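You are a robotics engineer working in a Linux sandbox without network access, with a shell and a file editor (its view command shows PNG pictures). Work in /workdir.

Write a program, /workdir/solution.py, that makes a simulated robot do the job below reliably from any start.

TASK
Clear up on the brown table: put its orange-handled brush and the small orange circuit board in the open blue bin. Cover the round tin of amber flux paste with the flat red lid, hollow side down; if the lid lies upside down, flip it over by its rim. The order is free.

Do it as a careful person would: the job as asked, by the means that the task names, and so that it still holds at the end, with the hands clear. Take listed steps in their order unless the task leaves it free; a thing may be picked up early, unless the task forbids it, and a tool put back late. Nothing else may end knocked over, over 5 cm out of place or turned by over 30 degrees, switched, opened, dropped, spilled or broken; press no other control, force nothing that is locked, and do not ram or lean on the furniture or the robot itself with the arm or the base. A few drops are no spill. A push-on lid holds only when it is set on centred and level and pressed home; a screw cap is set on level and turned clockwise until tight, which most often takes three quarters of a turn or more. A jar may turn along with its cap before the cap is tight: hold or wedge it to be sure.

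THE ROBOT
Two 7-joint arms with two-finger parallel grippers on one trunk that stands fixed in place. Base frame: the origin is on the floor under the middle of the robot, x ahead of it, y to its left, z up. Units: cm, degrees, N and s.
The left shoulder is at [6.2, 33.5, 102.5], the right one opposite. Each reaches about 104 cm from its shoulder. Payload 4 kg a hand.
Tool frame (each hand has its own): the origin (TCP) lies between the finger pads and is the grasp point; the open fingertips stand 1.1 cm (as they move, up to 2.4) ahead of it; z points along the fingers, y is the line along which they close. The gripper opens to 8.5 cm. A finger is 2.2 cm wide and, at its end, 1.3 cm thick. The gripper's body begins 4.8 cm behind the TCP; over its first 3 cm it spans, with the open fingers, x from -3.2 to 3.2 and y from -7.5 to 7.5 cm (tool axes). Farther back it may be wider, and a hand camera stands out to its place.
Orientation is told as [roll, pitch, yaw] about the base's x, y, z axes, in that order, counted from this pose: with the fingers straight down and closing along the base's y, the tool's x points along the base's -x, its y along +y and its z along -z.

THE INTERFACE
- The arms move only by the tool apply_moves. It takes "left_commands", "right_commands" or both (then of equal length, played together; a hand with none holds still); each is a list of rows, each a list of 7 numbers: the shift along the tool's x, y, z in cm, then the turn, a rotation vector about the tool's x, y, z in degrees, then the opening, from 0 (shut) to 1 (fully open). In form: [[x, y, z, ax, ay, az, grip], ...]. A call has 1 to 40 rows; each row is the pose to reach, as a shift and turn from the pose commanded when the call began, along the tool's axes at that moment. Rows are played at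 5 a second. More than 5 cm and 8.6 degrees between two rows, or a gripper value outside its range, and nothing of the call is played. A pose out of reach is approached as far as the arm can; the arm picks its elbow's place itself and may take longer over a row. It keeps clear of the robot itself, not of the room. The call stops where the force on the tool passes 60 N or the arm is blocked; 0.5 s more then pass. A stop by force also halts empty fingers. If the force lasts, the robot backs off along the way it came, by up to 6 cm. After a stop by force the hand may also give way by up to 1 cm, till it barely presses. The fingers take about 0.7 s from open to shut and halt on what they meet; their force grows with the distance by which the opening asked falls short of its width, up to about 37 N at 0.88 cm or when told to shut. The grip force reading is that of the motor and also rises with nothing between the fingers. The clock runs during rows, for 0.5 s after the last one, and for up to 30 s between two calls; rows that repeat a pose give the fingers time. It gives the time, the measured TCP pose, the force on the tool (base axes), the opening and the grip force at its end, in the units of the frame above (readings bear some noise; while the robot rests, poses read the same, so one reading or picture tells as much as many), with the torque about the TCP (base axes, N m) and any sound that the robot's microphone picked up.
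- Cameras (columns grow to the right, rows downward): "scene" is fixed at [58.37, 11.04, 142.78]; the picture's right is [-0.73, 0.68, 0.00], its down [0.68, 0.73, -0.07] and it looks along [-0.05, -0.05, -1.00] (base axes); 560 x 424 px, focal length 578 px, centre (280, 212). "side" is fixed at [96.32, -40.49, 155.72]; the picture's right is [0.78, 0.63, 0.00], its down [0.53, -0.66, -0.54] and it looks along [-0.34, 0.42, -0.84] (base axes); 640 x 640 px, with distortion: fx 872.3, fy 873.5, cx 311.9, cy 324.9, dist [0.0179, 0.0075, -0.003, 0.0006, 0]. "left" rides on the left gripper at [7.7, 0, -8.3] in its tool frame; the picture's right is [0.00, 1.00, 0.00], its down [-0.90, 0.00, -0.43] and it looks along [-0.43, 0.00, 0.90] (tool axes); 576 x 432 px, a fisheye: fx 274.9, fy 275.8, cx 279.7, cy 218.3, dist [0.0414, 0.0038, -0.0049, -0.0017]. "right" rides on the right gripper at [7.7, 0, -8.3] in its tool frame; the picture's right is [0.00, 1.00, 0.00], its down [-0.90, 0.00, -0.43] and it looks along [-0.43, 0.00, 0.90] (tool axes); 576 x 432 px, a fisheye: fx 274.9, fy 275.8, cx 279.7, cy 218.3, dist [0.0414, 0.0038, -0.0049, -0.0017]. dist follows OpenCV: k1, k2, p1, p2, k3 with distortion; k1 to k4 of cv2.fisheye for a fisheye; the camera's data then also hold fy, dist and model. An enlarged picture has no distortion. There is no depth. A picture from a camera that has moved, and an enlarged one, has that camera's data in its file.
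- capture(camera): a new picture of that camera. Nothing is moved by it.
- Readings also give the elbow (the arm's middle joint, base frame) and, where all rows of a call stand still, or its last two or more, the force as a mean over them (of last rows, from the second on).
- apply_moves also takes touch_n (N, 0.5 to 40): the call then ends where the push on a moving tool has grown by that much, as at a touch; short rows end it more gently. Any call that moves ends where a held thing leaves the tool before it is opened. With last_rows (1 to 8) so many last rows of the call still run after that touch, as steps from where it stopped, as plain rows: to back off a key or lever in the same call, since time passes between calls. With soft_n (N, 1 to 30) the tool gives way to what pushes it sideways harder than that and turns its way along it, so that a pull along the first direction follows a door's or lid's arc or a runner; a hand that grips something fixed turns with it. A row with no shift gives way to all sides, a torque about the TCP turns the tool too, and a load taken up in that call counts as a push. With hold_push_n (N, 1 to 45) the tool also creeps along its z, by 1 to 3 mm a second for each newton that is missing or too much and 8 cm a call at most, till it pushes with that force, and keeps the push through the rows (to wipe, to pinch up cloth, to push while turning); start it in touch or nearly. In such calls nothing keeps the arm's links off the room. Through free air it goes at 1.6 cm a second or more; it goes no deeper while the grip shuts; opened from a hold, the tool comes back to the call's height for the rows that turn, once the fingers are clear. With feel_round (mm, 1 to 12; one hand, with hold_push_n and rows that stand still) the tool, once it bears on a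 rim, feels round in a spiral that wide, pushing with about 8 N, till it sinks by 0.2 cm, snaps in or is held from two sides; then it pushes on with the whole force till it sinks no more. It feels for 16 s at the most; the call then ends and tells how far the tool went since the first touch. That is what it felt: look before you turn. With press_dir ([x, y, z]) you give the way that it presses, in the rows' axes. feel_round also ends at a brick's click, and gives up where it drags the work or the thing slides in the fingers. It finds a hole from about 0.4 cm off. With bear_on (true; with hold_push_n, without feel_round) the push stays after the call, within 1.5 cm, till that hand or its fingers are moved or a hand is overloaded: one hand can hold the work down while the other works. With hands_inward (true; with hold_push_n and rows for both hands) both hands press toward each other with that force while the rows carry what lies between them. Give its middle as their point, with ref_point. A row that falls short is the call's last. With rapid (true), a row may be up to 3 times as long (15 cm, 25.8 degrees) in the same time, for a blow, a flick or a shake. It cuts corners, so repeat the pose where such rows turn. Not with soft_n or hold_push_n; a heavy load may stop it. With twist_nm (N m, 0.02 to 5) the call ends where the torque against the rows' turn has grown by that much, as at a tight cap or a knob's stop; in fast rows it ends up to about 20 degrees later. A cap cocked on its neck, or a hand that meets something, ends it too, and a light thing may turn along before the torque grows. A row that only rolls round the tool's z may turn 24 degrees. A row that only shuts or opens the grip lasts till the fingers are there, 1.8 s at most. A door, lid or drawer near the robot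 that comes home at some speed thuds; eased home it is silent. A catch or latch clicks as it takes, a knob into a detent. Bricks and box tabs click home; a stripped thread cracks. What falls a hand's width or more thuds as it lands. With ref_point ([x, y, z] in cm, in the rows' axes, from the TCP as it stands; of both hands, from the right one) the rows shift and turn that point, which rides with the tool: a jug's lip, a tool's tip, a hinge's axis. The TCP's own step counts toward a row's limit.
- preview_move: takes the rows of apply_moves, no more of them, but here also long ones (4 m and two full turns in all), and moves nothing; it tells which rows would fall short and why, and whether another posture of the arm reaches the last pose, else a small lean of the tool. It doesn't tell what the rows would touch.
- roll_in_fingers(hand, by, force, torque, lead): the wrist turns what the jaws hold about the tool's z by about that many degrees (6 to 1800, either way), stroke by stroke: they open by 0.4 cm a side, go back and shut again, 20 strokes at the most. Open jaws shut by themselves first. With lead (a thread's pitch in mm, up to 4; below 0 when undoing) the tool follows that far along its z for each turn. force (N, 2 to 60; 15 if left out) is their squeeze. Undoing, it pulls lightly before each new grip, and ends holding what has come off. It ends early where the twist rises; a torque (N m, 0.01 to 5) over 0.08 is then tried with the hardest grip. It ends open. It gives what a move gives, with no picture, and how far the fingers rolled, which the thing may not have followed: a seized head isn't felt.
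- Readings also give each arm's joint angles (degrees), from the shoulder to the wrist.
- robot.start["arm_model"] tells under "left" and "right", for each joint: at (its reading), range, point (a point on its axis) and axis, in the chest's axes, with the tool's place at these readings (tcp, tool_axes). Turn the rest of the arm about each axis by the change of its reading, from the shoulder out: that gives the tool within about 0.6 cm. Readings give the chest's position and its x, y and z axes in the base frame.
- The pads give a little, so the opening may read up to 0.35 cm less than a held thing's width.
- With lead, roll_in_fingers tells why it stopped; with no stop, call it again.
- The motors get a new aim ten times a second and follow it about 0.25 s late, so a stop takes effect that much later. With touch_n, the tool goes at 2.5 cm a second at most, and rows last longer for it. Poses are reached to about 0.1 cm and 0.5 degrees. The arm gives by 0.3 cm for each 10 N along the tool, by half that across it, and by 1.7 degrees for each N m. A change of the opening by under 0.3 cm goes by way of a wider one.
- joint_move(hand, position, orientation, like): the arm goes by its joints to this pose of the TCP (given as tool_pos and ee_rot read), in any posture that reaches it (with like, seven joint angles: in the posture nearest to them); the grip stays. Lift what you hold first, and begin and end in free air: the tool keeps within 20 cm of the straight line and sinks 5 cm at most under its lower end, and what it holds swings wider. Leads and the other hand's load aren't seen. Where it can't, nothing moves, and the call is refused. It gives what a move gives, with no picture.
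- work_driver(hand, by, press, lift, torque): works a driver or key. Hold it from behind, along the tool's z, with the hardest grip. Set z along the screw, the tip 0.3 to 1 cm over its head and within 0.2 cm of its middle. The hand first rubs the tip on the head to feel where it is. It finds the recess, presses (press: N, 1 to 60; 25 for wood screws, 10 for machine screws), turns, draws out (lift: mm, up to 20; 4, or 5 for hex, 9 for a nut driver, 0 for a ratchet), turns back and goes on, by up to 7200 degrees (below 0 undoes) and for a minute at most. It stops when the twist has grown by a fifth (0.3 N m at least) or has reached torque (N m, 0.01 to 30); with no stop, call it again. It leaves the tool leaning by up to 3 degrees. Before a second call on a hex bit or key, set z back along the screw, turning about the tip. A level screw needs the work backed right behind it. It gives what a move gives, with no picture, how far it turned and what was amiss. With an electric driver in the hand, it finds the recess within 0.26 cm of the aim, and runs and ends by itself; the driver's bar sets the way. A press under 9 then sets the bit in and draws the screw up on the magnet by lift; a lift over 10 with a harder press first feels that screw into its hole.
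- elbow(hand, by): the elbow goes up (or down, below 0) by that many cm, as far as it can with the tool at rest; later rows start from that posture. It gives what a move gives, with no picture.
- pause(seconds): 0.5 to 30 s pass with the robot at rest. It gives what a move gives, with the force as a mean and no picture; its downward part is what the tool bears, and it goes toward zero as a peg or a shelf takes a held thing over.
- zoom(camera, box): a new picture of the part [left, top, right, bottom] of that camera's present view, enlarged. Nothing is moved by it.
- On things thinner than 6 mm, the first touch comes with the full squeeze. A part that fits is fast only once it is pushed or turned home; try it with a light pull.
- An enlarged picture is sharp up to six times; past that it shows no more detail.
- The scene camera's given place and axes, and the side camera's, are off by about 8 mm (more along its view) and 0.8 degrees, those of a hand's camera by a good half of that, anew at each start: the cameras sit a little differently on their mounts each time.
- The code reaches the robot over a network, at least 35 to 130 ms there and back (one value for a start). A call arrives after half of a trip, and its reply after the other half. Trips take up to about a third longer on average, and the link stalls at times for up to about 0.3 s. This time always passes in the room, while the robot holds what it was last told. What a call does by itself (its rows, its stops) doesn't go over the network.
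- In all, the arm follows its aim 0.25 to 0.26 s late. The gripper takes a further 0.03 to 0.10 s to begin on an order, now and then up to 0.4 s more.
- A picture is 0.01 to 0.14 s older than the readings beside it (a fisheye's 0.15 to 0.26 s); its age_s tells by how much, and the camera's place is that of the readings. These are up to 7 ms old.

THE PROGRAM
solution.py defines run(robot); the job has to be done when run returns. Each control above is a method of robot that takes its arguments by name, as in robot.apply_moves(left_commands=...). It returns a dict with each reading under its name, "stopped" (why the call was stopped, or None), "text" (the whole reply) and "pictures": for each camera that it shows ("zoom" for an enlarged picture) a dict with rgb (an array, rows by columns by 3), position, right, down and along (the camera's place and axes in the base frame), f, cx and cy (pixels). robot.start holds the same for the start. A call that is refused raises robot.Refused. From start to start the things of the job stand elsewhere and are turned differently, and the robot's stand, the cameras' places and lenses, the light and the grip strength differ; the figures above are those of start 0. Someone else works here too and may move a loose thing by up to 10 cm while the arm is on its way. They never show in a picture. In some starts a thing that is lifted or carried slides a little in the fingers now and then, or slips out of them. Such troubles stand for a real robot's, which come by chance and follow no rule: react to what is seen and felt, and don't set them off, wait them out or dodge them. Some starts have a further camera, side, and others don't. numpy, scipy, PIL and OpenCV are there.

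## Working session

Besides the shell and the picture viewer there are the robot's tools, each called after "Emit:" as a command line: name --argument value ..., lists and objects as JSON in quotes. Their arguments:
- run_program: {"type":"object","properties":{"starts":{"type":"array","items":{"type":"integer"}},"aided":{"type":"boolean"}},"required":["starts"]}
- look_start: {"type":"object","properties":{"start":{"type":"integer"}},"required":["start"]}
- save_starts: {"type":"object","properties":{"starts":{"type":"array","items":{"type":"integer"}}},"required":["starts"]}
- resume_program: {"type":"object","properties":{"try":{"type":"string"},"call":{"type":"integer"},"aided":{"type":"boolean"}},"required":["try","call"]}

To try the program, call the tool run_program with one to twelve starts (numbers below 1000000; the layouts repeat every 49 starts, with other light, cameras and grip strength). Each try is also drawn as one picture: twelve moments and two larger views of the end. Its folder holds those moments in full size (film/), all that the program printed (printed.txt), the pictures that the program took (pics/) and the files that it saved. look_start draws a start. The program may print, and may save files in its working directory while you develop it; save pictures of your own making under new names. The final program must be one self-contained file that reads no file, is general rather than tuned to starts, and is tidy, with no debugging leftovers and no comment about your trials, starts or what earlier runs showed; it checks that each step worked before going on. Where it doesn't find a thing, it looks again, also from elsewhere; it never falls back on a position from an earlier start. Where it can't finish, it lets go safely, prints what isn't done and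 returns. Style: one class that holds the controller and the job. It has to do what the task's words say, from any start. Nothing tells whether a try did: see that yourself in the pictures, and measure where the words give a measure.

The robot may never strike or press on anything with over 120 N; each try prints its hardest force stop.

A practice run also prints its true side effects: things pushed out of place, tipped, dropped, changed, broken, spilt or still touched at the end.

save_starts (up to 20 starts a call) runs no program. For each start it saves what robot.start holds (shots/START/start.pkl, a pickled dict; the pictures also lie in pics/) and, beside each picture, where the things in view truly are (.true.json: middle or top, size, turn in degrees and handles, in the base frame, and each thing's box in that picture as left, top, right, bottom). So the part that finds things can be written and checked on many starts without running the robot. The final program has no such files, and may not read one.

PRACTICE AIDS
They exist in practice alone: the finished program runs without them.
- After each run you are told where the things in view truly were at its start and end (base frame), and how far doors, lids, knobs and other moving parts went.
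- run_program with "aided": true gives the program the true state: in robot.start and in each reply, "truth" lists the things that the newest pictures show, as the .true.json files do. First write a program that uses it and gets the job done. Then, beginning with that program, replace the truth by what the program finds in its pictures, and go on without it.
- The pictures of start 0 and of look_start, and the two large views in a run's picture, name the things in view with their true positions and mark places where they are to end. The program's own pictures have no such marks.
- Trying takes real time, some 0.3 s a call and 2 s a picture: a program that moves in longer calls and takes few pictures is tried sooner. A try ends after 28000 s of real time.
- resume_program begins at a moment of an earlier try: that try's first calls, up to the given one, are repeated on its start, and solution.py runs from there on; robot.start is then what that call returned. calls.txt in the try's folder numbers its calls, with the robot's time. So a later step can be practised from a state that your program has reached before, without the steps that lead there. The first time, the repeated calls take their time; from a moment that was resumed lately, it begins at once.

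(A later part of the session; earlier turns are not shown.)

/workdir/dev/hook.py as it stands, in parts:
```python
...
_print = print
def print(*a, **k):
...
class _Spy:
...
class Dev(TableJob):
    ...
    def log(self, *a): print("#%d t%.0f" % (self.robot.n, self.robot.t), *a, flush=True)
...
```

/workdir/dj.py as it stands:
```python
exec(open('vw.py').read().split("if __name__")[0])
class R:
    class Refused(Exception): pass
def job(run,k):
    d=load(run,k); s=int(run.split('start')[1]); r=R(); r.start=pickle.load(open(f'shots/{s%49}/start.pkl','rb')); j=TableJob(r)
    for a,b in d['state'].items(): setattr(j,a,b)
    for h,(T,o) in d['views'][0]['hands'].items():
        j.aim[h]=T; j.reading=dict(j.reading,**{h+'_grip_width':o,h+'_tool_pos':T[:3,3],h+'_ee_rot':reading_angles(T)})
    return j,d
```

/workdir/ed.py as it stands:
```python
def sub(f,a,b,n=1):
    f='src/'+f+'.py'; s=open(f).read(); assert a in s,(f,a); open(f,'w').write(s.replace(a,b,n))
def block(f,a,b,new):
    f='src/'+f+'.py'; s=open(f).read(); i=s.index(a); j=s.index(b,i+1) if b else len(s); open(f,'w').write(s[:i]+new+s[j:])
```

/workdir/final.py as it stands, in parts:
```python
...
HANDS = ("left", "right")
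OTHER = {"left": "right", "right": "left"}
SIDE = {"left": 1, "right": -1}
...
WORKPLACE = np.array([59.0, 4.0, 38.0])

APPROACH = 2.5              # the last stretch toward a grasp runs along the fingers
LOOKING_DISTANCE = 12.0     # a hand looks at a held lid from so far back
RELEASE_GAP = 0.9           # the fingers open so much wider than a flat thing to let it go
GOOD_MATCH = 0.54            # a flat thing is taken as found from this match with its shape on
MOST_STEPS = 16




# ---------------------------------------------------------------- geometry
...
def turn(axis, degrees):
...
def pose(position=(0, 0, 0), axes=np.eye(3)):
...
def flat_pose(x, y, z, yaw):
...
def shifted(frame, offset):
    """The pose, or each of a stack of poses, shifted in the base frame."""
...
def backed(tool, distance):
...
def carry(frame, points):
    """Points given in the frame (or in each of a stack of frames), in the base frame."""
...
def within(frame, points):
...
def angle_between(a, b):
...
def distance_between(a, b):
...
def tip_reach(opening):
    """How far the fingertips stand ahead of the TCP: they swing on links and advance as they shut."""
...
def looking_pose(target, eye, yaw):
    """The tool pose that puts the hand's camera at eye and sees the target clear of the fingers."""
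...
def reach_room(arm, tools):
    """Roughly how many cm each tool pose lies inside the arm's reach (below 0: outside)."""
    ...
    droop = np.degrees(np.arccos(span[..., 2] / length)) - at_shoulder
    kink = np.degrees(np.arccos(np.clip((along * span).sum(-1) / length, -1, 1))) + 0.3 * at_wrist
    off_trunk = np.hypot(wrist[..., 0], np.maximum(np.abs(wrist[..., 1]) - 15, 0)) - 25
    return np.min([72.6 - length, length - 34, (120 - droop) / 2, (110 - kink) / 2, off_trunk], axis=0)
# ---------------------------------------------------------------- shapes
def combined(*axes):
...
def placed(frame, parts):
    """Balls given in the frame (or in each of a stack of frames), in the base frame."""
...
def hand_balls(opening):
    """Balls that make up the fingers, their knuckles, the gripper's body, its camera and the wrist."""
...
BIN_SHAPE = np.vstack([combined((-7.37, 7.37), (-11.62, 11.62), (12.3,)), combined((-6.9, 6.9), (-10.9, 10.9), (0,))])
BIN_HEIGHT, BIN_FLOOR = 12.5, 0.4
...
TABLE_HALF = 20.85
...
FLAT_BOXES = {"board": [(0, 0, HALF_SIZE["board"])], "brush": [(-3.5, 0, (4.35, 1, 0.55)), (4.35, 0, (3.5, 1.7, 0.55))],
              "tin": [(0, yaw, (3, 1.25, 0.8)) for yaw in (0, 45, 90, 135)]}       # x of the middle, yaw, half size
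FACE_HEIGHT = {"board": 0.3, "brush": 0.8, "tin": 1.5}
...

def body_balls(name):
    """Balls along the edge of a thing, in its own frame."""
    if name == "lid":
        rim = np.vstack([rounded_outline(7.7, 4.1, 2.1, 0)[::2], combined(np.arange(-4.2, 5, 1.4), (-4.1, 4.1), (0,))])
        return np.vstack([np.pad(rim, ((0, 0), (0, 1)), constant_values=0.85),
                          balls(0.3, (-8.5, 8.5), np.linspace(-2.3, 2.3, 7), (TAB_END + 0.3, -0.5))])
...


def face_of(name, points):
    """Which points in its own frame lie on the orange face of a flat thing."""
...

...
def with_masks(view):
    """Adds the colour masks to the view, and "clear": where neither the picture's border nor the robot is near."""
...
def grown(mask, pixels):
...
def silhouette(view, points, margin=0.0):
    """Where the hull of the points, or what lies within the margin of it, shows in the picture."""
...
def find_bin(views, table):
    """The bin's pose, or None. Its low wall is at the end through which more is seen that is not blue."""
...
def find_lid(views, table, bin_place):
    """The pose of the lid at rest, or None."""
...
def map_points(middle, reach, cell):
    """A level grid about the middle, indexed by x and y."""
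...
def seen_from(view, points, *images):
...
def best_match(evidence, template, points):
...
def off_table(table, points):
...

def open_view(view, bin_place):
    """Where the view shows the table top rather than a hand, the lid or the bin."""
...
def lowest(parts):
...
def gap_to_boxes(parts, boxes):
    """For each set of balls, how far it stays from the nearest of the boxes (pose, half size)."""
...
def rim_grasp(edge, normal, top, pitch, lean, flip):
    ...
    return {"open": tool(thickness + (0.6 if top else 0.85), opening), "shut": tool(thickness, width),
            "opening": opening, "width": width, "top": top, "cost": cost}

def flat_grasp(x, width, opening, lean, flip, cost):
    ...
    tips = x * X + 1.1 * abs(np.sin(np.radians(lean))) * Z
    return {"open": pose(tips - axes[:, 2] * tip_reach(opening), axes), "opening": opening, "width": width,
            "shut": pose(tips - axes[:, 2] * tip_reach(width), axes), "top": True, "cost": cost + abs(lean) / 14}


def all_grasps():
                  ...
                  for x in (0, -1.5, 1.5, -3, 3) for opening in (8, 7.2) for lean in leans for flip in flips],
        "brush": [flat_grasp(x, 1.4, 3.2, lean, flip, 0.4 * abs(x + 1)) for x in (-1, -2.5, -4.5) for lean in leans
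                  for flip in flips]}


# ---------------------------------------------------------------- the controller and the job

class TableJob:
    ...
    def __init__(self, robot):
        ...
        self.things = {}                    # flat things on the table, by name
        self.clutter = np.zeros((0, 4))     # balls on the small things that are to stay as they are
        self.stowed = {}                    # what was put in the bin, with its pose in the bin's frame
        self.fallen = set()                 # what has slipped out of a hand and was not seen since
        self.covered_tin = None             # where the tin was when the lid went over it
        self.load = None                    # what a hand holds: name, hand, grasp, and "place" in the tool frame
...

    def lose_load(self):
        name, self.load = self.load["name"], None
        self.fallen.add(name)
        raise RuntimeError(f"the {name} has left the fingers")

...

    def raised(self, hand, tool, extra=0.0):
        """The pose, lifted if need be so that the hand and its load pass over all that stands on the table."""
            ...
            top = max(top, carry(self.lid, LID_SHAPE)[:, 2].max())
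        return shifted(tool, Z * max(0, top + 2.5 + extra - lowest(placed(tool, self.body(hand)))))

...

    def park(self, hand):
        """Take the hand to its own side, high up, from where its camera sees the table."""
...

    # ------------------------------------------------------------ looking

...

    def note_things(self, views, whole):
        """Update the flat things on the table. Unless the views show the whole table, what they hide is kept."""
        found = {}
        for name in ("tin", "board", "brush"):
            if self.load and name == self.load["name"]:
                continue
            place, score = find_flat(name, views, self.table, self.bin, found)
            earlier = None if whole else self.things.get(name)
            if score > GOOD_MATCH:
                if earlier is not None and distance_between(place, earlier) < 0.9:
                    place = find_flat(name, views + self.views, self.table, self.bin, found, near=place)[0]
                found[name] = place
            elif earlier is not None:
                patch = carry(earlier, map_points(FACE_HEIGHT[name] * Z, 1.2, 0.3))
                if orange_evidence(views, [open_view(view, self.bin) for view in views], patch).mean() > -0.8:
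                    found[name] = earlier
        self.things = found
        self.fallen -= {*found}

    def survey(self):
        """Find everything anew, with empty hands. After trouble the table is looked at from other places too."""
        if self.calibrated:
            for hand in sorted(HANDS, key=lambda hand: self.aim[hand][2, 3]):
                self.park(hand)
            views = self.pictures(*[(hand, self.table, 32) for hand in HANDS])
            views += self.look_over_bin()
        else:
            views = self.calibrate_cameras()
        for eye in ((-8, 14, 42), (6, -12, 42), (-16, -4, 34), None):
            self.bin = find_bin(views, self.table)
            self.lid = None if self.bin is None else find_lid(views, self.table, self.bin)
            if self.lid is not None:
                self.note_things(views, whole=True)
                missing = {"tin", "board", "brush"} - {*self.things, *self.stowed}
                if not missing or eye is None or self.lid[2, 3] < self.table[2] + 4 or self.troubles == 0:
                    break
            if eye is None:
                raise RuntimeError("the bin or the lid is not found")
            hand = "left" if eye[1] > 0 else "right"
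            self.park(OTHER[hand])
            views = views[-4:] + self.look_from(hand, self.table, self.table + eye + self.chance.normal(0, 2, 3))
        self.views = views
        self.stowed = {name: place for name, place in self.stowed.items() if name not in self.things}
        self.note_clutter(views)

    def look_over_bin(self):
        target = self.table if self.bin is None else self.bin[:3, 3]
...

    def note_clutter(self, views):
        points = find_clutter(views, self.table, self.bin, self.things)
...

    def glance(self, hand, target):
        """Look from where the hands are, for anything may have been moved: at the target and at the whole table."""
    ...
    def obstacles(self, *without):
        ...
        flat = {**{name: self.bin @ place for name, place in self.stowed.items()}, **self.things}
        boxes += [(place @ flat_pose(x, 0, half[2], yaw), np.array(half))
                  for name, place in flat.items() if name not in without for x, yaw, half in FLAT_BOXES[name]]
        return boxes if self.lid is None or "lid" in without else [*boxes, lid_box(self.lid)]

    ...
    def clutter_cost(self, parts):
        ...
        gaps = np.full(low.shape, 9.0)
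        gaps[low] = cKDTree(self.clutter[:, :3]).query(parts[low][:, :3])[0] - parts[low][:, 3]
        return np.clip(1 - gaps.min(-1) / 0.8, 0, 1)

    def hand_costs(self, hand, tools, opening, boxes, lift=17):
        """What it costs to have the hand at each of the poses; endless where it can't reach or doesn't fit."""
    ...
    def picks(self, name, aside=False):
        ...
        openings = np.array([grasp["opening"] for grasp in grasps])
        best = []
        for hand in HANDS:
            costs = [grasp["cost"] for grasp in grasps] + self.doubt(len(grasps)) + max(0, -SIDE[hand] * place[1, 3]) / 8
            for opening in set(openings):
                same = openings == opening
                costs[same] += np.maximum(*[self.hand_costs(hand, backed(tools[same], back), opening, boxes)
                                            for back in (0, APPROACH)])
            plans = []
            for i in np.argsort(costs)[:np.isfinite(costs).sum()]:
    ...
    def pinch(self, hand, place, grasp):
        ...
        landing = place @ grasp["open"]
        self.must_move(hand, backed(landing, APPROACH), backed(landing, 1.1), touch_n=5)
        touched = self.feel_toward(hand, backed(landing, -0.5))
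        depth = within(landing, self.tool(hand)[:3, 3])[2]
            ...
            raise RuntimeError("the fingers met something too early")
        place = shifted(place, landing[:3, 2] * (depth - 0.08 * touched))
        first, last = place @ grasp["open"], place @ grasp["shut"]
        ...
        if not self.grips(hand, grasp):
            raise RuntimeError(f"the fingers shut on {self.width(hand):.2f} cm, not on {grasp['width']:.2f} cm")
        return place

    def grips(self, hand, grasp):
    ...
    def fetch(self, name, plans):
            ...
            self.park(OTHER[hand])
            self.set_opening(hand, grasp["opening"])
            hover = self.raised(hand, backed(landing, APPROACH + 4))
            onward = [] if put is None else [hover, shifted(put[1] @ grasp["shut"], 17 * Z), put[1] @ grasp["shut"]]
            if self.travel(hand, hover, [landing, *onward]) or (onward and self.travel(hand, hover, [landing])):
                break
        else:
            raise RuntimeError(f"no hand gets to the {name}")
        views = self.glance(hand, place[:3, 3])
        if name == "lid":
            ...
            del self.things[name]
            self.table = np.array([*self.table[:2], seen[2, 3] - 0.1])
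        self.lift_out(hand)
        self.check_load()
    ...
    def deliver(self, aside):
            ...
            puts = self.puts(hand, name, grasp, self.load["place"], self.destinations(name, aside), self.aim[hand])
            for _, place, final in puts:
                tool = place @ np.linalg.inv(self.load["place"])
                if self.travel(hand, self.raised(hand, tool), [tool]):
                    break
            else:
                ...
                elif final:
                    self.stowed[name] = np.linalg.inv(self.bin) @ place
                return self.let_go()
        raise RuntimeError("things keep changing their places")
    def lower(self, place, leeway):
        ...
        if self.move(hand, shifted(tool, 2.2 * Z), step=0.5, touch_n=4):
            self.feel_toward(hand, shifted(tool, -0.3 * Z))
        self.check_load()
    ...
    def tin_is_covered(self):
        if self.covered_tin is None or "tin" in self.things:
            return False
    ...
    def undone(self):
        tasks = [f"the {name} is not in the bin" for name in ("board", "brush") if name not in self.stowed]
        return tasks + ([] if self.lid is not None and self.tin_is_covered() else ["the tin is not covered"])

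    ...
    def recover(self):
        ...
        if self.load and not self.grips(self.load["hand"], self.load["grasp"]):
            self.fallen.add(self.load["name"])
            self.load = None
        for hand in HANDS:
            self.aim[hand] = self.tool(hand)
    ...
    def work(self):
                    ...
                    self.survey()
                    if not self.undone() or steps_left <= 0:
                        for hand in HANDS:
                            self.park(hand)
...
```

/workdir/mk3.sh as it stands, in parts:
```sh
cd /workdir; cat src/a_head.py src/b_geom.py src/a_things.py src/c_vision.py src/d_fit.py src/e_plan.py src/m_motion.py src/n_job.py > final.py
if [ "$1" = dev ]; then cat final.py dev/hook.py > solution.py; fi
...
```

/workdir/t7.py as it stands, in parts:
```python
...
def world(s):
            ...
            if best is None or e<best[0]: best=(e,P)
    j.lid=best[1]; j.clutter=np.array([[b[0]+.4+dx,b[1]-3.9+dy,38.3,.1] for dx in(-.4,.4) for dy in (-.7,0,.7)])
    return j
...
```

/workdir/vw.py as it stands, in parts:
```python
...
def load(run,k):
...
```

View /workdir/v1.png

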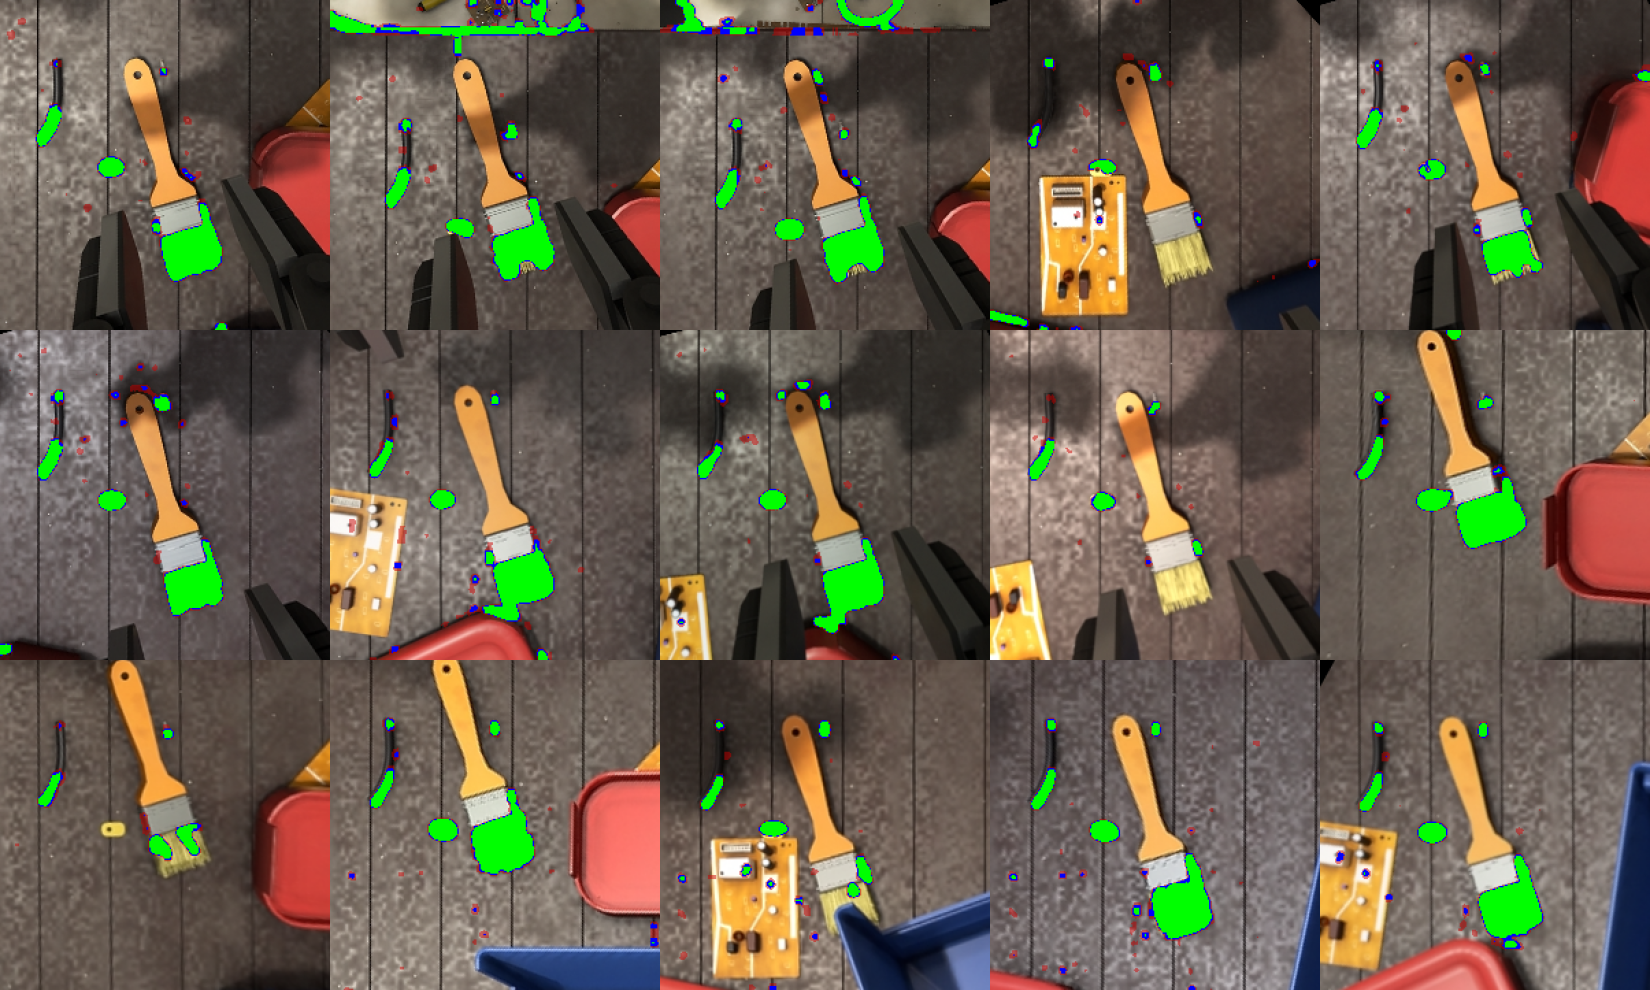

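```bash
cd /workdir; cp -r src src_018; python3 - <<'E'
from ed import *
# reach
sub('b_geom','''    kink = np.degrees(np.arccos(np.clip((along * span).sum(-1) / length, -1, 1))) + 0.3 * at_wrist
''','''    kink = np.degrees(np.arccos(np.clip((along * span).sum(-1) / length, -1, 1)))
    kink = np.minimum(kink + 0.3 * at_wrist, np.maximum(kink - 0.2 * at_wrist, 108))
''')
# flat finder
block('d_fit','def open_view',None,'''def table_views(views, bin_place):
    """The views, clear only where they show the table top rather than a hand, the lid or the bin."""
    return [dict(view, clear=view["clear"] & ~grown(view["red"], 2)
                 & ~silhouette(view, carry(bin_place, BIN_SHAPE * 1.02))) for view in views]


def bin_views(views, bin_place):
    """The views, clear only where they look in through the top of the bin."""
    mouth = carry(bin_place, combined((-6.8, 6.8), (-11, 9.8), (BIN_HEIGHT,)))
    return [dict(view, clear=view["clear"] & ~grown(view["red"], 2) & silhouette(view, mouth)) for view in views]


def orange_evidence(views, points):
    """At each point: 1 where the views show orange, -1 where they don't, 0 where it is hidden.

    Sharp views count more.
    """
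    orange, seen = np.zeros((2, *points.shape[:2]))
    for view in views:
        sight = view["camera"][:3, 3] - points
        weight = (view["f"] * sight[..., 2] / (sight ** 2).sum(-1) / 4.5) ** 2
        orange, seen = (orange, seen) + weight * seen_from(view, points, view["orange"] & view["clear"], view["clear"])
    return np.minimum(2.5 * orange - seen, seen) / np.maximum(seen, 1)


def shows_orange(name, views, place):
    """From -1 to 1: how orange the views are where the face of a flat thing in this pose would be."""
    points = map_points(FACE_HEIGHT[name] * Z, 8, 0.2)
    return orange_evidence(views, carry(place, points))[face_of(name, points * 1.3)].mean()


def find_flat(name, views, surface, taken, near=None):
    """The best pose for a flat thing on the level surface with this middle, and its match (up to 1).

    It lies apart from the things taken and, if a pose is given, near that.
    """
    span = {"tin": 1, "board": 180, "brush": 360}[name]
    stages = [(TABLE_HALF + 5, 0.3, range(0, span, 8)), (10, 0.1, sorted(range(-5, 6), key=abs)[:span])]
    middle, yaw = (surface, 0) if near is None else (near[:3, 3], np.degrees(np.arctan2(near[1, 0], near[0, 0])))
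    for reach, cell, turns in stages[near is not None:]:
        points = map_points([*middle[:2], surface[2] + FACE_HEIGHT[name]], reach, cell)
        evidence = orange_evidence(views, points)
        if name == "board":     # pale and dark parts stand on it
            evidence = ndimage.grey_closing(evidence, size=round(0.9 / cell))
        evidence = np.where(off_table(surface, points) > 0, np.minimum(evidence, 0), evidence)
        for other, place in taken.items():
            evidence[grown(face_of(other, within(place, points)), 0.4 / cell) > 0] = -0.3
        matches = []
        for change in turns:
            face = face_of(name, map_points(np.zeros(3), 9, cell) @ turn(Z, yaw + change))
            rim = grown(face, 0.95 / cell) > grown(face, 0.15 / cell)
            matches.append((*best_match(evidence, (face / face.sum() - rim / rim.sum()) / 2, points), yaw + change))
        score, middle, yaw = max(matches, key=lambda match: match[0])
    return flat_pose(*middle[:2], surface[2], yaw), score


def find_clutter(views, table, things):
    """Points on the table, apart from the things, where something is yellow or far darker or paler than around."""
    points = map_points(table + 0.3 * Z, TABLE_HALF - 0.8, 0.1)
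    corners = [carry(place, combined(*[(-1, 1)] * 3) * half) for place, half in flat_boxes(things)]
    odd, seen = np.zeros((2, *points.shape[:2]))
    for view in views:
        covered = np.max([view["clear"] ^ 1, *[silhouette(view, box, 0.25) for box in corners]], axis=0)
        rgb, covered = seen_from(view, points, view["rgb"], covered)
        grey, free = cv2.GaussianBlur(rgb.mean(2), (0, 0), 0.6), covered < 0.01
        contrast = np.log((grey + 6) / (cv2.medianBlur(grey.astype(np.uint8), 21) + 6.0)) * free
        contrast -= contrast.sum(0) / np.maximum(free.sum(0), 60)       # the joints between the table's planks
        yellow = rgb[..., 1] - rgb[..., 2] > 0.25 * rgb[..., 1] + 10
        odd += free * np.clip(contrast ** 2, 0.3 * yellow, 0.5)
        seen += free
    return points[::3, ::3][cv2.blur(odd / np.maximum(seen, 1.5), (6, 6))[::3, ::3] > 0.06]


''')
sub('a_things','''def face_of(''','''def flat_boxes(things):
    """Boxes (pose, half size) round flat things in these poses."""
    return [(place @ flat_pose(x, 0, half[2], yaw), np.array(half))
            for name, place in things.items() for x, yaw, half in FLAT_BOXES[name]]


def face_of(''')
sub('n_job','''        boxes += [(place @ flat_pose(x, 0, half[2], yaw), np.array(half))
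                  for name, place in flat.items() if name not in without for x, yaw, half in FLAT_BOXES[name]]
''','''        boxes += flat_boxes({name: place for name, place in flat.items() if name not in without})
''')
block('m_motion','    def note_things','    def look_over_bin','''    def note_things(self, views, whole):
        """Update the flat things on the table. Unless the views show the whole table, what they hide is kept."""
        found, views = {}, table_views(views, self.bin)
        for name in ("tin", "board", "brush"):
            if self.load and name == self.load["name"]:
                continue
            earlier = None if whole else self.things.get(name)
            place, score = find_flat(name, views, self.table, found)
            if score > GOOD_MATCH:
                if earlier is not None and distance_between(place, earlier) < 0.9:
                    place = find_flat(name, views + table_views(self.views, self.bin), self.table, found, place)[0]
                found[name] = place
            elif earlier is not None and shows_orange(name, views, earlier) > -0.8:
                found[name] = earlier
        self.things = found

    def note_released(self, views):
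        """See where the things that have left a hand lie: on the table again or in the bin."""
        inside = bin_views(views, self.bin)
        for name, expected in list(self.released.items()):
            if name not in self.things:
                if expected is None or shows_orange(name, inside, self.bin @ expected) < -0.3:
                    place, score = find_flat(name, inside, self.bin[:3, 3] + BIN_FLOOR * Z, {})
                    if score < 0.35:
                        continue
                    expected = np.linalg.inv(self.bin) @ place
                self.stowed[name] = expected
            del self.released[name]
        self.stowed = {name: place for name, place in self.stowed.items() if name not in self.things}

    def survey(self):
        """Find everything anew, with empty hands. What is missed is looked for from other places too."""
        if self.calibrated:
            for hand in sorted(HANDS, key=lambda hand: self.aim[hand][2, 3]):
                self.park(hand)
            views = self.pictures(*[(hand, self.table, 32) for hand in HANDS])
            views += self.look_over_bin()
        else:
            views = self.calibrate_cameras()
        for eye in ((-8, 14, 42), (6, -12, 42), (-16, -4, 34), None):
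            self.bin = find_bin(views, self.table)
            self.lid = None if self.bin is None else find_lid(views, self.table, self.bin)
            if self.lid is not None:
                self.note_things(views, whole=True)
                self.note_released(views)
                missing = {"board", "brush"} - {*self.things, *self.stowed}
                if not missing or eye is None or not self.tin_is_covered():
                    break
            if eye is None:
                raise RuntimeError("the bin or the lid is not found")
            hand = "left" if eye[1] > 0 else "right"
            self.park(OTHER[hand])
            views = views[-4:] + self.look_from(hand, self.table, self.table + eye + self.chance.normal(0, 2, 3))
        self.views = views
        self.clutter = find_clutter(table_views(views, self.bin), self.table, self.things)

''')
block('m_motion','    def note_clutter','    def glance','')
sub('m_motion','''        self.clutter = np.zeros((0, 4))     # balls on the small things that are to stay as they are
''','''        self.clutter = np.zeros((0, 3))     # points on the small things that are to stay as they are
''')
sub('m_motion','''        self.fallen = set()                 # what has slipped out of a hand and was not seen since
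''','''        self.released = {}                  # what has left a hand unseen since, with the pose expected in the bin
        self.misses = np.zeros((0, 3))      # where pinches have failed
''')
sub('m_motion','''        self.fallen.add(name)
''','''        if name != "lid":
            self.released[name] = None
''')
block('m_motion','    def park','    # ------------------------------------------------------------ looking','''    def park(self, hand, others_goals=()):
        """Take the hand to its own side, high up, from where its camera sees the table.

        It goes farther out if the other hand is near, or will be at its goals.
        """
        other = np.array([self.tool(OTHER[hand]), *others_goals])
        other = placed(np.concatenate([other, shifted(other, 12 * Z)]), hand_balls(2)).reshape(-1, 4)
        goals = [looking_pose(WORKPLACE, WORKPLACE + np.multiply(eye, [1, SIDE[hand], 1]), 10 * SIDE[hand])
                 for eye in ((-17, 29, 46), (-15, 24, 44), (-20, 20, 44), (-14, 40, 42), (-10, 48, 38))]
        for goal in sorted(goals, key=lambda goal: -min(gap_to_balls(placed(goal, hand_balls(2)), other), 6)):
            if distance_between(goal, self.tool(hand)) < 1 or self.travel(hand, goal):
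                return
        raise RuntimeError(f"the {hand} hand cannot get out of the way")

''')
sub('n_job','''cKDTree(self.clutter[:, :3])''','''cKDTree(self.clutter)''')
sub('n_job','''        best = []
        for hand in HANDS:
            costs = [grasp["cost"] for grasp in grasps] + self.doubt(len(grasps)) + max(0, -SIDE[hand] * place[1, 3]) / 8
            for opening in set(openings):
                same = openings == opening
                costs[same] += np.maximum(*[self.hand_costs(hand, backed(tools[same], back), opening, boxes)
                                            for back in (0, APPROACH)])
''','''        from_misses = np.linalg.norm(backed(tools, -2)[:, None, :3, 3] - self.misses, axis=2)
        common = [grasp["cost"] for grasp in grasps] + 4 * np.exp(-(from_misses / 1.3) ** 2).sum(1)
        best, lift = [], self.lift_needed(name, place)
        for hand in HANDS:
            costs = common + self.doubt(len(grasps)) + max(0, -SIDE[hand] * place[1, 3]) / 8
            for opening in set(openings):
                same = openings == opening
                costs[same] += np.maximum(*[self.hand_costs(hand, backed(tools[same], back), opening, boxes, lift)
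                                            for back in (0, APPROACH)])
''')
sub('n_job','''    def hand_costs(self, hand, tools, opening, boxes, lift=17):''','''    def lift_needed(self, name, place):
        return max(3, self.table[2] + BIN_HEIGHT + CLEARANCE - lowest(placed(place, body_balls(name))))

    def hand_costs(self, hand, tools, opening, boxes, lift=BIN_HEIGHT + CLEARANCE):''')
sub('a_head','''APPROACH = 2.5 ''','''CLEARANCE = 2.5             # hands and loads pass so high over the bin
APPROACH = 2.5 ''')
sub('a_head','MOST_STEPS = 16\n\n\n\n','MOST_STEPS = 24\n\n')
sub('a_head','GOOD_MATCH = 0.54            #','GOOD_MATCH = 0.54           #')
sub('m_motion','''    def raised(self, hand, tool, extra=0.0):''','''    def raised(self, hand, tool):''')
sub('m_motion','''top + 2.5 + extra - lowest''','''top + CLEARANCE - lowest''')
sub('n_job','''        self.must_move(hand, backed(landing, APPROACH), backed(landing, 1.1), touch_n=5)
''','''        self.misses = np.vstack([self.misses, backed(landing, -2)[:3, 3]])
        self.must_move(hand, backed(landing, APPROACH), backed(landing, 1.1), touch_n=5)
''')
sub('n_job','''(depth - 0.08 * touched))''','''(depth + grasp["press"] * touched))''')
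sub('n_job','''not on {grasp['width']:.2f} cm")
''','''not on {grasp['width']:.2f} cm")
        self.misses = self.misses[:-1]
''')
sub('e_plan','''"opening": opening, "width": width, "top": top, "cost": cost}''','''"opening": opening, "width": width, "press": -0.08, "top": top, "cost": cost}''')
sub('e_plan','''    return {"open": pose(tips - axes[:, 2] * tip_reach(opening), axes), "opening": opening, "width": width,
            "shut": pose(tips - axes[:, 2] * tip_reach(width), axes), "top": True, "cost": cost + abs(lean) / 14}''','''    return {"open": pose(tips - axes[:, 2] * tip_reach(opening), axes),
            "shut": pose(tips - axes[:, 2] * tip_reach(width), axes),
            "opening": opening, "width": width, "press": 0.08, "top": True, "cost": cost + abs(lean) / 14}''')
sub('e_plan','''        "brush": [flat_grasp(x, 1.4, 3.2, lean, flip, 0.4 * abs(x + 1)) for x in (-1, -2.5, -4.5) for lean in leans
                  for flip in flips]}



''','''        "brush": [flat_grasp(x, width, width + 1.5, lean, flip, 0.4 * abs(x + 1))
                  for x, width in ((3.6, 3.3), (-1, 1.6), (-2.5, 1.7), (-4.5, 1.8), (-6, 1.9)) for lean in leans
                  for flip in flips]}

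''')
sub('n_job','''            self.park(OTHER[hand])
            self.set_opening(hand, grasp["opening"])
            hover = self.raised(hand, backed(landing, APPROACH + 4))
            onward = [] if put is None else [hover, shifted(put[1] @ grasp["shut"], 17 * Z), put[1] @ grasp["shut"]]
            if self.travel(hand, hover, [landing, *onward]) or (onward and self.travel(hand, hover, [landing])):
                break
''','''            self.set_opening(hand, grasp["opening"])
            hover = self.raised(hand, backed(landing, APPROACH + 4))
            taking = [landing, shifted(landing, self.lift_needed(name, place) * Z)]
            putting = [] if put is None else [shifted(put[1] @ grasp["shut"], rise * Z) for rise in (15, 0)]
            self.park(OTHER[hand], [hover, *putting])
            if self.travel(hand, hover, taking + putting) or (putting and self.travel(hand, hover, taking)):
                break
''')
sub('n_job','''            self.table = np.array([*self.table[:2], seen[2, 3] - 0.1])
''','''            self.table = self.table + np.clip(seen[2, 3] + grasp["press"] - self.table[2], -0.25, 0.25) * Z
''')
sub('n_job','''            for _, place, final in puts:
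                tool = place @ np.linalg.inv(self.load["place"])
''','''            for _, place, final in puts:
                tool = place @ np.linalg.inv(self.load["place"])
                self.park(OTHER[hand], [self.raised(hand, tool)])
''')
sub('n_job','''        self.park(OTHER[hand])
        if name == "lid":
            self.measure_load()''','''        if name == "lid":
            self.park(OTHER[hand])
            self.measure_load()''')
sub('n_job','''                    self.stowed[name] = np.linalg.inv(self.bin) @ place
''','''                    self.released[name] = np.linalg.inv(self.bin) @ place
''')
sub('n_job','shifted(tool, -0.3 * Z))','shifted(tool, -0.5 * Z))')
sub('n_job','''            self.fallen.add(self.load["name"])
            self.load = None
''','''            self.forget_load()
''')
block('m_motion','    def lose_load','    def body','''    def forget_load(self):
        if self.load["name"] != "lid":
            self.released[self.load["name"]] = None
        self.load = None

    def lose_load(self):
        name = self.load["name"]
        self.forget_load()
        raise RuntimeError(f"the {name} has left the fingers")

''')
sub('n_job','''        tasks = [f"the {name} is not in the bin" for name in ("board", "brush") if name not in self.stowed]''','''        tasks = [f"the {name} is not seen in the bin" for name in ("board", "brush") if name not in self.stowed]''')
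sub('n_job','''                    if not self.undone() or steps_left <= 0:
''','''                    if (self.tin_is_covered() and not self.things) or steps_left <= 0:
''')
E
sh mk3.sh x; python3 -c "exec(open('final.py').read())"; cat > t13.py <<'E'
exec(open('vw.py').read().split("if __name__")[0])
import time
ims=[]
for a in sys.argv[1:]:
    run,ks=a.split(':'); ds=[load(run,k) for k in ks.split(',')]; views=sum([d['views'] for d in ds],[])
    st=load(run,int(ks.split(',')[-1])+1)['state']
    views=[with_masks(dict(v,camera=v['nominal']@st['mount'][v['hand']])) for v in views]
    t=time.time(); cl=find_clutter(table_views(views,st['bin']),st['table'],st['things']); t=time.time()-t
    pts=map_points(st['table']+.3*Z,22,.1); rgb,=seen_from(views[-1],pts,views[-1]['rgb']); im=np.ascontiguousarray(rgb.astype(np.uint8)[...,::-1])
    for p in cl:
        q=((p[:2]-st['table'][:2]+22)/.1).round().astype(int); cv2.circle(im,(int(q[1]),int(q[0])),1,(0,255,0),-1)
    ims+=[im]; print(a,len(cl),round(t,1))
sheet(ims,min(len(ims),4),H=400)
E
python3 t13.py 018_start4:1,2,3 018_start4:5,6 018_start48:9,10 018_start0:14,15 018_start3:9,10 018_start7:1,2,3 018_start21:1,2,3 018_start14:11,12
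```

```text
018_start4:1,2,3 393 0.2
018_start4:5,6 332 0.1
018_start48:9,10 165 0.1
018_start0:14,15 152 0.1
018_start3:9,10 107 0.1
018_start7:1,2,3 343 0.1
018_start21:1,2,3 141 0.2
018_start14:11,12 165 0.1Traceback (most recent call last):
  File "<stdin>", line 201, in <module>
  File "/workdir/ed.py", line 2, in sub
    f='src/'+f+'.py'; s=open(f).read(); assert a in s,(f,a); open(f,'w').write(s.replace(a,b,n))
                                               ^^^^^^
AssertionError: ('src/a_head.py', 'MOST_STEPS = 16\n\n\n\n')
```

View /workdir/v1.png

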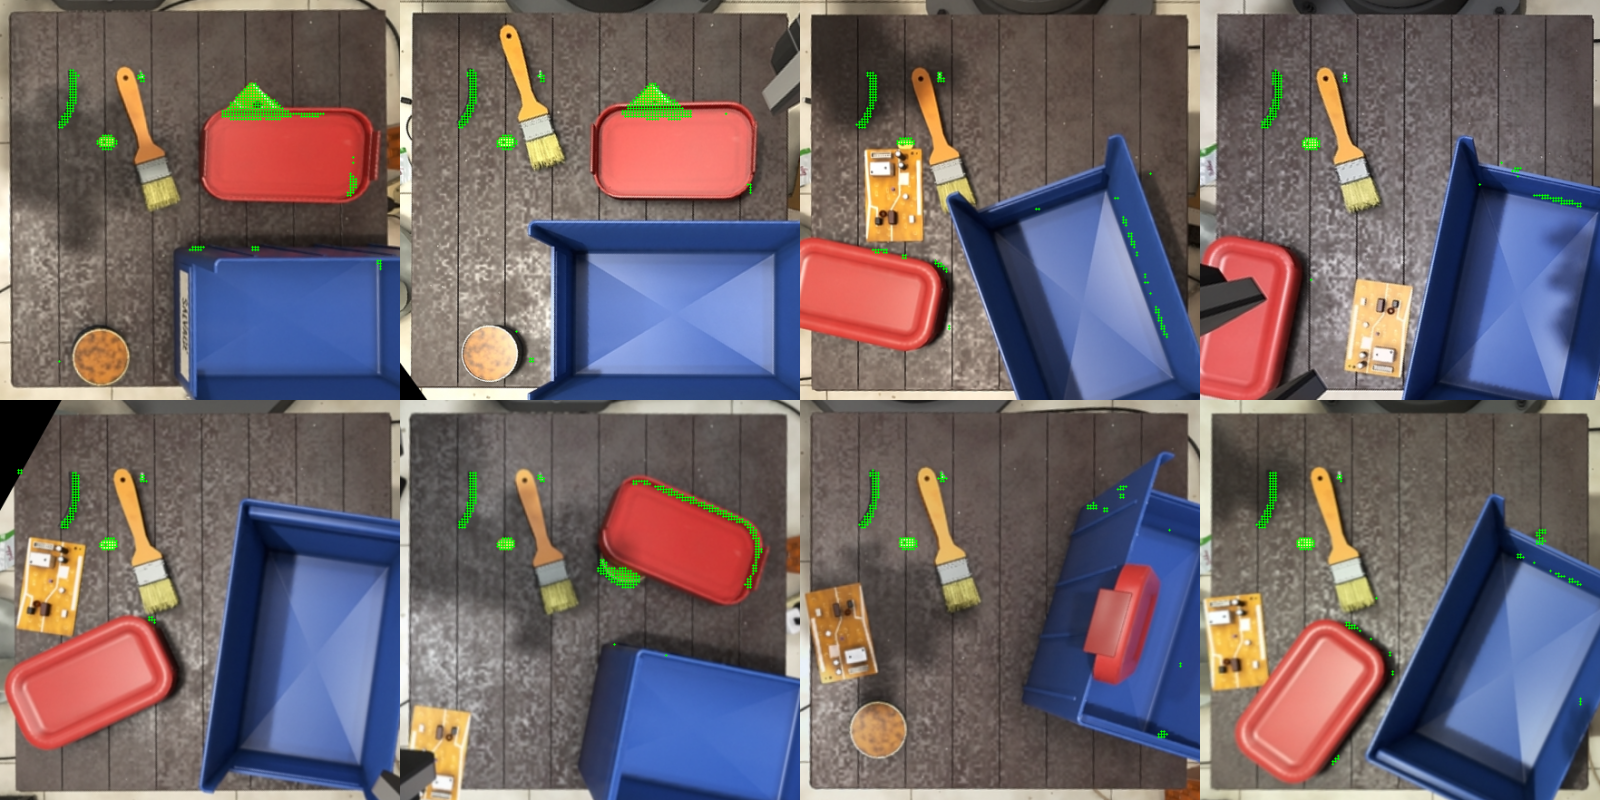

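```bash
cd /workdir; python3 - <<'E'
from ed import *
sub('a_head','MOST_STEPS = 16\n\n\n','MOST_STEPS = 24\n\n\n')
sub('a_head','GOOD_MATCH = 0.54            #','GOOD_MATCH = 0.54           #')
sub('m_motion','''    def raised(self, hand, tool, extra=0.0):''','''    def raised(self, hand, tool):''')
sub('m_motion','''top + 2.5 + extra - lowest''','''top + CLEARANCE - lowest''')
sub('n_job','''        self.must_move(hand, backed(landing, APPROACH), backed(landing, 1.1), touch_n=5)
''','''        self.misses = np.vstack([self.misses, backed(landing, -2)[:3, 3]])
        self.must_move(hand, backed(landing, APPROACH), backed(landing, 1.1), touch_n=5)
''')
sub('n_job','''(depth - 0.08 * touched))''','''(depth + grasp["press"] * touched))''')
sub('n_job','''not on {grasp['width']:.2f} cm")
''','''not on {grasp['width']:.2f} cm")
        self.misses = self.misses[:-1]
''')
sub('e_plan','''"opening": opening, "width": width, "top": top, "cost": cost}''','''"opening": opening, "width": width, "press": -0.08, "top": top, "cost": cost}''')
sub('e_plan','''    return {"open": pose(tips - axes[:, 2] * tip_reach(opening), axes), "opening": opening, "width": width,
            "shut": pose(tips - axes[:, 2] * tip_reach(width), axes), "top": True, "cost": cost + abs(lean) / 14}''','''    return {"open": pose(tips - axes[:, 2] * tip_reach(opening), axes),
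            "shut": pose(tips - axes[:, 2] * tip_reach(width), axes),
            "opening": opening, "width": width, "press": 0.08, "top": True, "cost": cost + abs(lean) / 14}''')
block('e_plan','''        "brush": [flat_grasp(''',None,'''        "brush": [flat_grasp(x, width, width + 1.5, lean, flip, 0.4 * abs(x + 1))
                  for x, width in ((3.6, 3.3), (-1, 1.6), (-2.5, 1.7), (-4.5, 1.8), (-6, 1.9)) for lean in leans
                  for flip in flips]}


''')
sub('n_job','''            self.park(OTHER[hand])
            self.set_opening(hand, grasp["opening"])
            hover = self.raised(hand, backed(landing, APPROACH + 4))
            onward = [] if put is None else [hover, shifted(put[1] @ grasp["shut"], 17 * Z), put[1] @ grasp["shut"]]
            if self.travel(hand, hover, [landing, *onward]) or (onward and self.travel(hand, hover, [landing])):
                break
''','''            self.set_opening(hand, grasp["opening"])
            hover = self.raised(hand, backed(landing, APPROACH + 4))
            taking = [landing, shifted(landing, self.lift_needed(name, place) * Z)]
            putting = [] if put is None else [shifted(put[1] @ grasp["shut"], rise * Z) for rise in (15, 0)]
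            self.park(OTHER[hand], [hover, *putting])
            if self.travel(hand, hover, taking + putting) or (putting and self.travel(hand, hover, taking)):
                break
''')
sub('n_job','''            self.table = np.array([*self.table[:2], seen[2, 3] - 0.1])
''','''            self.table = self.table + np.clip(seen[2, 3] + grasp["press"] - self.table[2], -0.25, 0.25) * Z
''')
sub('n_job','''            for _, place, final in puts:
                tool = place @ np.linalg.inv(self.load["place"])
''','''            for _, place, final in puts:
                tool = place @ np.linalg.inv(self.load["place"])
                self.park(OTHER[hand], [self.raised(hand, tool)])
''')
sub('n_job','''        self.park(OTHER[hand])
        if name == "lid":
            self.measure_load()''','''        if name == "lid":
            self.park(OTHER[hand])
            self.measure_load()''')
sub('n_job','''                    self.stowed[name] = np.linalg.inv(self.bin) @ place
''','''                    self.released[name] = np.linalg.inv(self.bin) @ place
''')
sub('n_job','shifted(tool, -0.3 * Z))','shifted(tool, -0.5 * Z))')
sub('n_job','''            self.fallen.add(self.load["name"])
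            self.load = None
''','''            self.forget_load()
''')
block('m_motion','    def lose_load','    def body','''    def forget_load(self):
        if self.load["name"] != "lid":
            self.released[self.load["name"]] = None
        self.load = None

    def lose_load(self):
        name = self.load["name"]
        self.forget_load()
        raise RuntimeError(f"the {name} has left the fingers")

''')
sub('n_job','''        tasks = [f"the {name} is not in the bin" for name in ("board", "brush") if name not in self.stowed]''','''        tasks = [f"the {name} is not seen in the bin" for name in ("board", "brush") if name not in self.stowed]''')
sub('n_job','''                    if not self.undone() or steps_left <= 0:
''','''                    if (self.tin_is_covered() and not self.things) or steps_left <= 0:
''')
sub('m_motion','''        self.clutter = find_clutter(table_views(views, self.bin), self.table, self.things)
''','''        points = find_clutter(table_views(views, self.bin), self.table, self.things)
        shaded = gap_to_boxes(np.pad(points, ((0, 0), (0, 1)))[:, None], self.obstacles(*self.things)) < 1.3
        self.clutter = points[~shaded]
''')
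sub('n_job','''        if self.covered_tin is None or "tin" in self.things:''','''        if self.lid is None or self.covered_tin is None or "tin" in self.things:''')
sub('n_job','''([] if self.lid is not None and self.tin_is_covered() else''','''([] if self.tin_is_covered() else''')
E
sed -i 's/38.3,.1\] for dx/38.3] for dx/' t7.py
sed -i 's/d\['"'"'state'"'"'\].items(): setattr(j,a,b)/d['"'"'state'"'"'].items(): setattr(j,a,b[:,:3] if a=="clutter" else b)/' dj.py
sh mk3.sh dev; python3 t7.py 28 37 0 7 35 21
```

```text
28 lid 6.4 l T1.6 put0.9 | brush 3.1 l T1.2 put1.8 | board 9.7 l T0.6 put9.1 6s
37 lid 12.1 l T2.3 put7.6 | brush 3.4 l T1.2 put1.9 | board 10.4 l T2.0 put6.7 5s
0 lid 6.4 l H2.1 | ho19.6 g2.3 put7.1 | brush 3.0 l T1.2 put1.8 | board 21.8 l T4.4 put10.8 2s
7 brush 10.2 l T1.4 put7.9 | board 28.2 r T1.9 put26.2 SPARE | board 15.1 l T1.5 put11.3 | lid 3.0 l H0.0 | ho15.2 g1.6 put1.5 5s
35 brush 7.9 l T3.1 put4.3 | lid 3.0 l H0.0 | ho16.2 g1.2 put3.4 | board 14.8 l T3.1 put10.1 4s
21 lid 14.6 l T1.5 put10.8 | brush 3.4 l T1.2 put1.9 | board 10.5 r T2.0 put8.5 5s
```

```bash
cd /workdir; cat > dev/exp_board.py <<'E'

def run(robot):
    j = Dev(_Spy(robot)); j.survey(); out = []
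    for lean, x, opening in ((0, 0, 8), (18, 1.5, 7.2), (27, 0, 8), (35, -1.5, 8), (0, 3, 7.2)):
        for press in (-0.2, -0.08, 0.08, 0.2):
            place = j.things["board"]
            best = None
            for hand in ("right",):
                for l in (lean, -lean):
                    for flip in (1, -1):
                        g = flat_grasp(x, 6.3, opening, l, flip, 0); T = place @ g["open"]
                        c = -min(reach_room(j.arm[hand], T), 5) + angle_between(T, j.aim[hand]) / 90
                        if best is None or c < best[0]: best = (c, hand, g)
            _, hand, g = best; g["press"] = press
            landing = place @ g["open"]
            try:
                j.set_opening(hand, opening)
                if not j.travel(hand, shifted(backed(landing, APPROACH), 6 * Z), [landing]): out.append("notravel"); continue
                j.glance(hand, place[:3, 3]); seen = j.things["board"]
                if angle_between(seen, place) > 90: seen = seen @ flat_pose(0, 0, 0, 180)
                j.things["board"] = seen
                j.pinch(hand, seen, g); w0 = j.width(hand); f = j.reading[hand + "_force"][2]
                T = j.aim[hand]; j.move(hand, shifted(T, 1.5 * Z), step=0.4); w1 = j.width(hand)
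                j.move(hand, shifted(T, 0.15 * Z), step=0.4)
                out.append("l%d p%.2f w%.2f/%.2f f%.0f" % (lean, press, w0, w1, f))
            except RuntimeError as e:
                out.append("l%d p%.2f FAIL %s" % (lean, press, str(e)[:25]))
            j.aim[hand] = j.tool(hand)
            j.play(hand, [shifted(j.aim[hand], 0.3 * Z)] * 3, [7.5] * 3); j.move(hand, shifted(j.aim[hand], 9 * Z))
            j.glance(hand, place[:3, 3])
            if "board" not in j.things: j.survey()
    _print("\n".join(out))
E
cat final.py dev/hook.py dev/exp_board.py > solution.py
```

```text
(no output)
```

Emit:
run_program --starts '[44,10]' --aided true

```text
start 44: the program ran to its end; ended at 387 s after 269 calls; force stops 0; side effects: none; picture: runs/019_start44/film.png
truly, at the start (base frame, cm): flat brush middle [54.1, -2.3, 38.5], turned 16.0 degrees; parts bin middle [73.5, 12.5, 44.2], turned 0.0 degrees; audio board middle [59.5, -12.8, 38.7], turned 95.0 degrees; lid middle [56.1, 12.5, 38.8], turned -90.0 degrees; tin of flux paste middle [74.5, -10.4, 38.8], turned 167.0 degrees; piece of sleeving middle [49.7, -10.4, 38.3]; fan rotor middle [61.3, -43.0, 39.4], turned to -0.0 degrees (shut 0.0, open 360.0); brass lug middle [54.5, -6.2, 38.1], turned -89.0 degrees
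truly, at the end (base frame, cm): flat brush middle [54.5, -0.7, 38.5], turned 19.0 degrees; parts bin middle [73.5, 12.5, 44.2], turned 0.0 degrees; audio board middle [66.2, -8.8, 38.7], turned 89.0 degrees; lid middle [56.1, 12.5, 38.8], turned -90.0 degrees; tin of flux paste middle [74.5, -10.4, 38.8], turned 167.0 degrees; brass lug middle [53.8, -3.1, 38.1], turned -115.0 degrees; piece of sleeving middle [49.7, -10.4, 38.3]; screw middle [46.0, -1.3, 38.3], turned -94.0 degrees; brown table middle [60.9, 4.1, 19.0], turned -90.0 degrees; fan rotor middle [61.3, -43.0, 39.4], turned to -0.0 degrees (shut 0.0, open 360.0); fan head middle [68.5, -45.5, 37.3], turned to -0.0 degrees (shut 0.0, open 25.0)
truly, parts that move: fan rotor turns from 0 (shut) to 360 (open) degrees: -0 at the start, -0 to -0 on the way, -0 at the end; fan head turns from 0 (shut) to 25 (open) degrees: -0 at the start, -0 to -0 on the way, -0 at the end
l0 p-0.20 FAIL the fingers shut on 1.79 
l0 p-0.08 FAIL the fingers shut on 1.80 
l0 p0.08 FAIL the fingers met something
l0 p0.20 FAIL the fingers shut on 1.84 
l18 p-0.20 FAIL the fingers shut on 0.00 
l18 p-0.08 FAIL the fingers met something
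l18 p0.08 w6.27/6.27 f5
l18 p0.20 w6.25/6.25 f6
l27 p-0.20 FAIL the fingers met something
l27 p-0.08 FAIL the fingers shut on 0.02 
l27 p0.08 FAIL the fingers shut on 0.01 
l27 p0.20 FAIL the fingers shut on 0.71 
l35 p-0.20 FAIL the fingers shut on 0.01 
l35 p-0.08 FAIL the fingers shut on 0.01 
l35 p0.08 FAIL the fingers shut on 0.00 
l35 p0.20 w6.27/6.27 f0
notravel
notravel
notravel
notravel

start 10: the program ran to its end; ended at 491 s after 331 calls; force stops 0; side effects: none; picture: runs/019_start10/film.png
truly, at the start (base frame, cm): flat brush middle [54.1, -2.3, 38.5], turned 16.0 degrees; parts bin middle [71.6, 16.0, 44.2], turned 173.0 degrees; audio board middle [59.7, -12.3, 38.7], turned -108.0 degrees; lid middle [54.7, 8.7, 39.1], turned -90.0 degrees; tin of flux paste middle [75.7, -13.9, 38.8], turned -117.0 degrees; piece of sleeving middle [49.7, -10.4, 38.3]; brass lug middle [54.5, -6.2, 38.1], turned -89.0 degrees; fan rotor middle [61.3, -43.0, 39.4], turned to -0.0 degrees (shut 0.0, open 360.0)
truly, at the end (base frame, cm): flat brush middle [54.1, -2.3, 38.5], turned 16.0 degrees; parts bin middle [71.6, 16.0, 44.2], turned 173.0 degrees; audio board middle [61.4, -7.6, 38.7], turned 125.0 degrees; lid middle [54.7, 8.7, 39.1], turned -90.0 degrees; tin of flux paste middle [75.7, -13.9, 38.8], turned -117.0 degrees; brass lug middle [54.5, -6.2, 38.1], turned -89.0 degrees; piece of sleeving middle [49.7, -10.4, 38.3]; brown table middle [60.9, 4.1, 19.0], turned -90.0 degrees; screw middle [47.2, -2.4, 38.3], turned -170.0 degrees; fan rotor middle [61.3, -43.0, 39.4], turned to -0.0 degrees (shut 0.0, open 360.0); fan head middle [68.5, -45.5, 37.3], turned to -0.0 degrees (shut 0.0, open 25.0)
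truly, parts that move: fan rotor turns from 0 (shut) to 360 (open) degrees: -0 at the start, -0 to -0 on the way, -0 at the end; fan head turns from 0 (shut) to 25 (open) degrees: -0 at the start, -0 to -0 on the way, -0 at the end
l0 p-0.20 FAIL the fingers shut on 1.77 
l0 p-0.08 FAIL the fingers shut on 0.41 
l0 p0.08 FAIL the fingers shut on 0.00 
l0 p0.20 FAIL the fingers shut on 1.80 
l18 p-0.20 FAIL the fingers shut on 2.33 
l18 p-0.08 FAIL the fingers shut on 2.31 
l18 p0.08 w6.25/6.25 f4
l18 p0.20 w6.24/6.24 f6
l27 p-0.20 FAIL the fingers shut on 0.00 
l27 p-0.08 FAIL the fingers shut on 0.00 
l27 p0.08 w6.22/6.22 f-0
l27 p0.20 w6.23/6.23 f4
l35 p-0.20 FAIL the fingers shut on 4.16 
l35 p-0.08 FAIL the fingers shut on 4.16 
l35 p0.08 FAIL the fingers shut on 5.43 
l35 p0.20 w6.25/0.00 f0
l0 p-0.20 FAIL the fingers shut on 0.39 
l0 p-0.08 FAIL the fingers shut on 3.79 
l0 p0.08 FAIL the fingers shut on 3.77 
l0 p0.20 FAIL the fingers shut on 3.76
```

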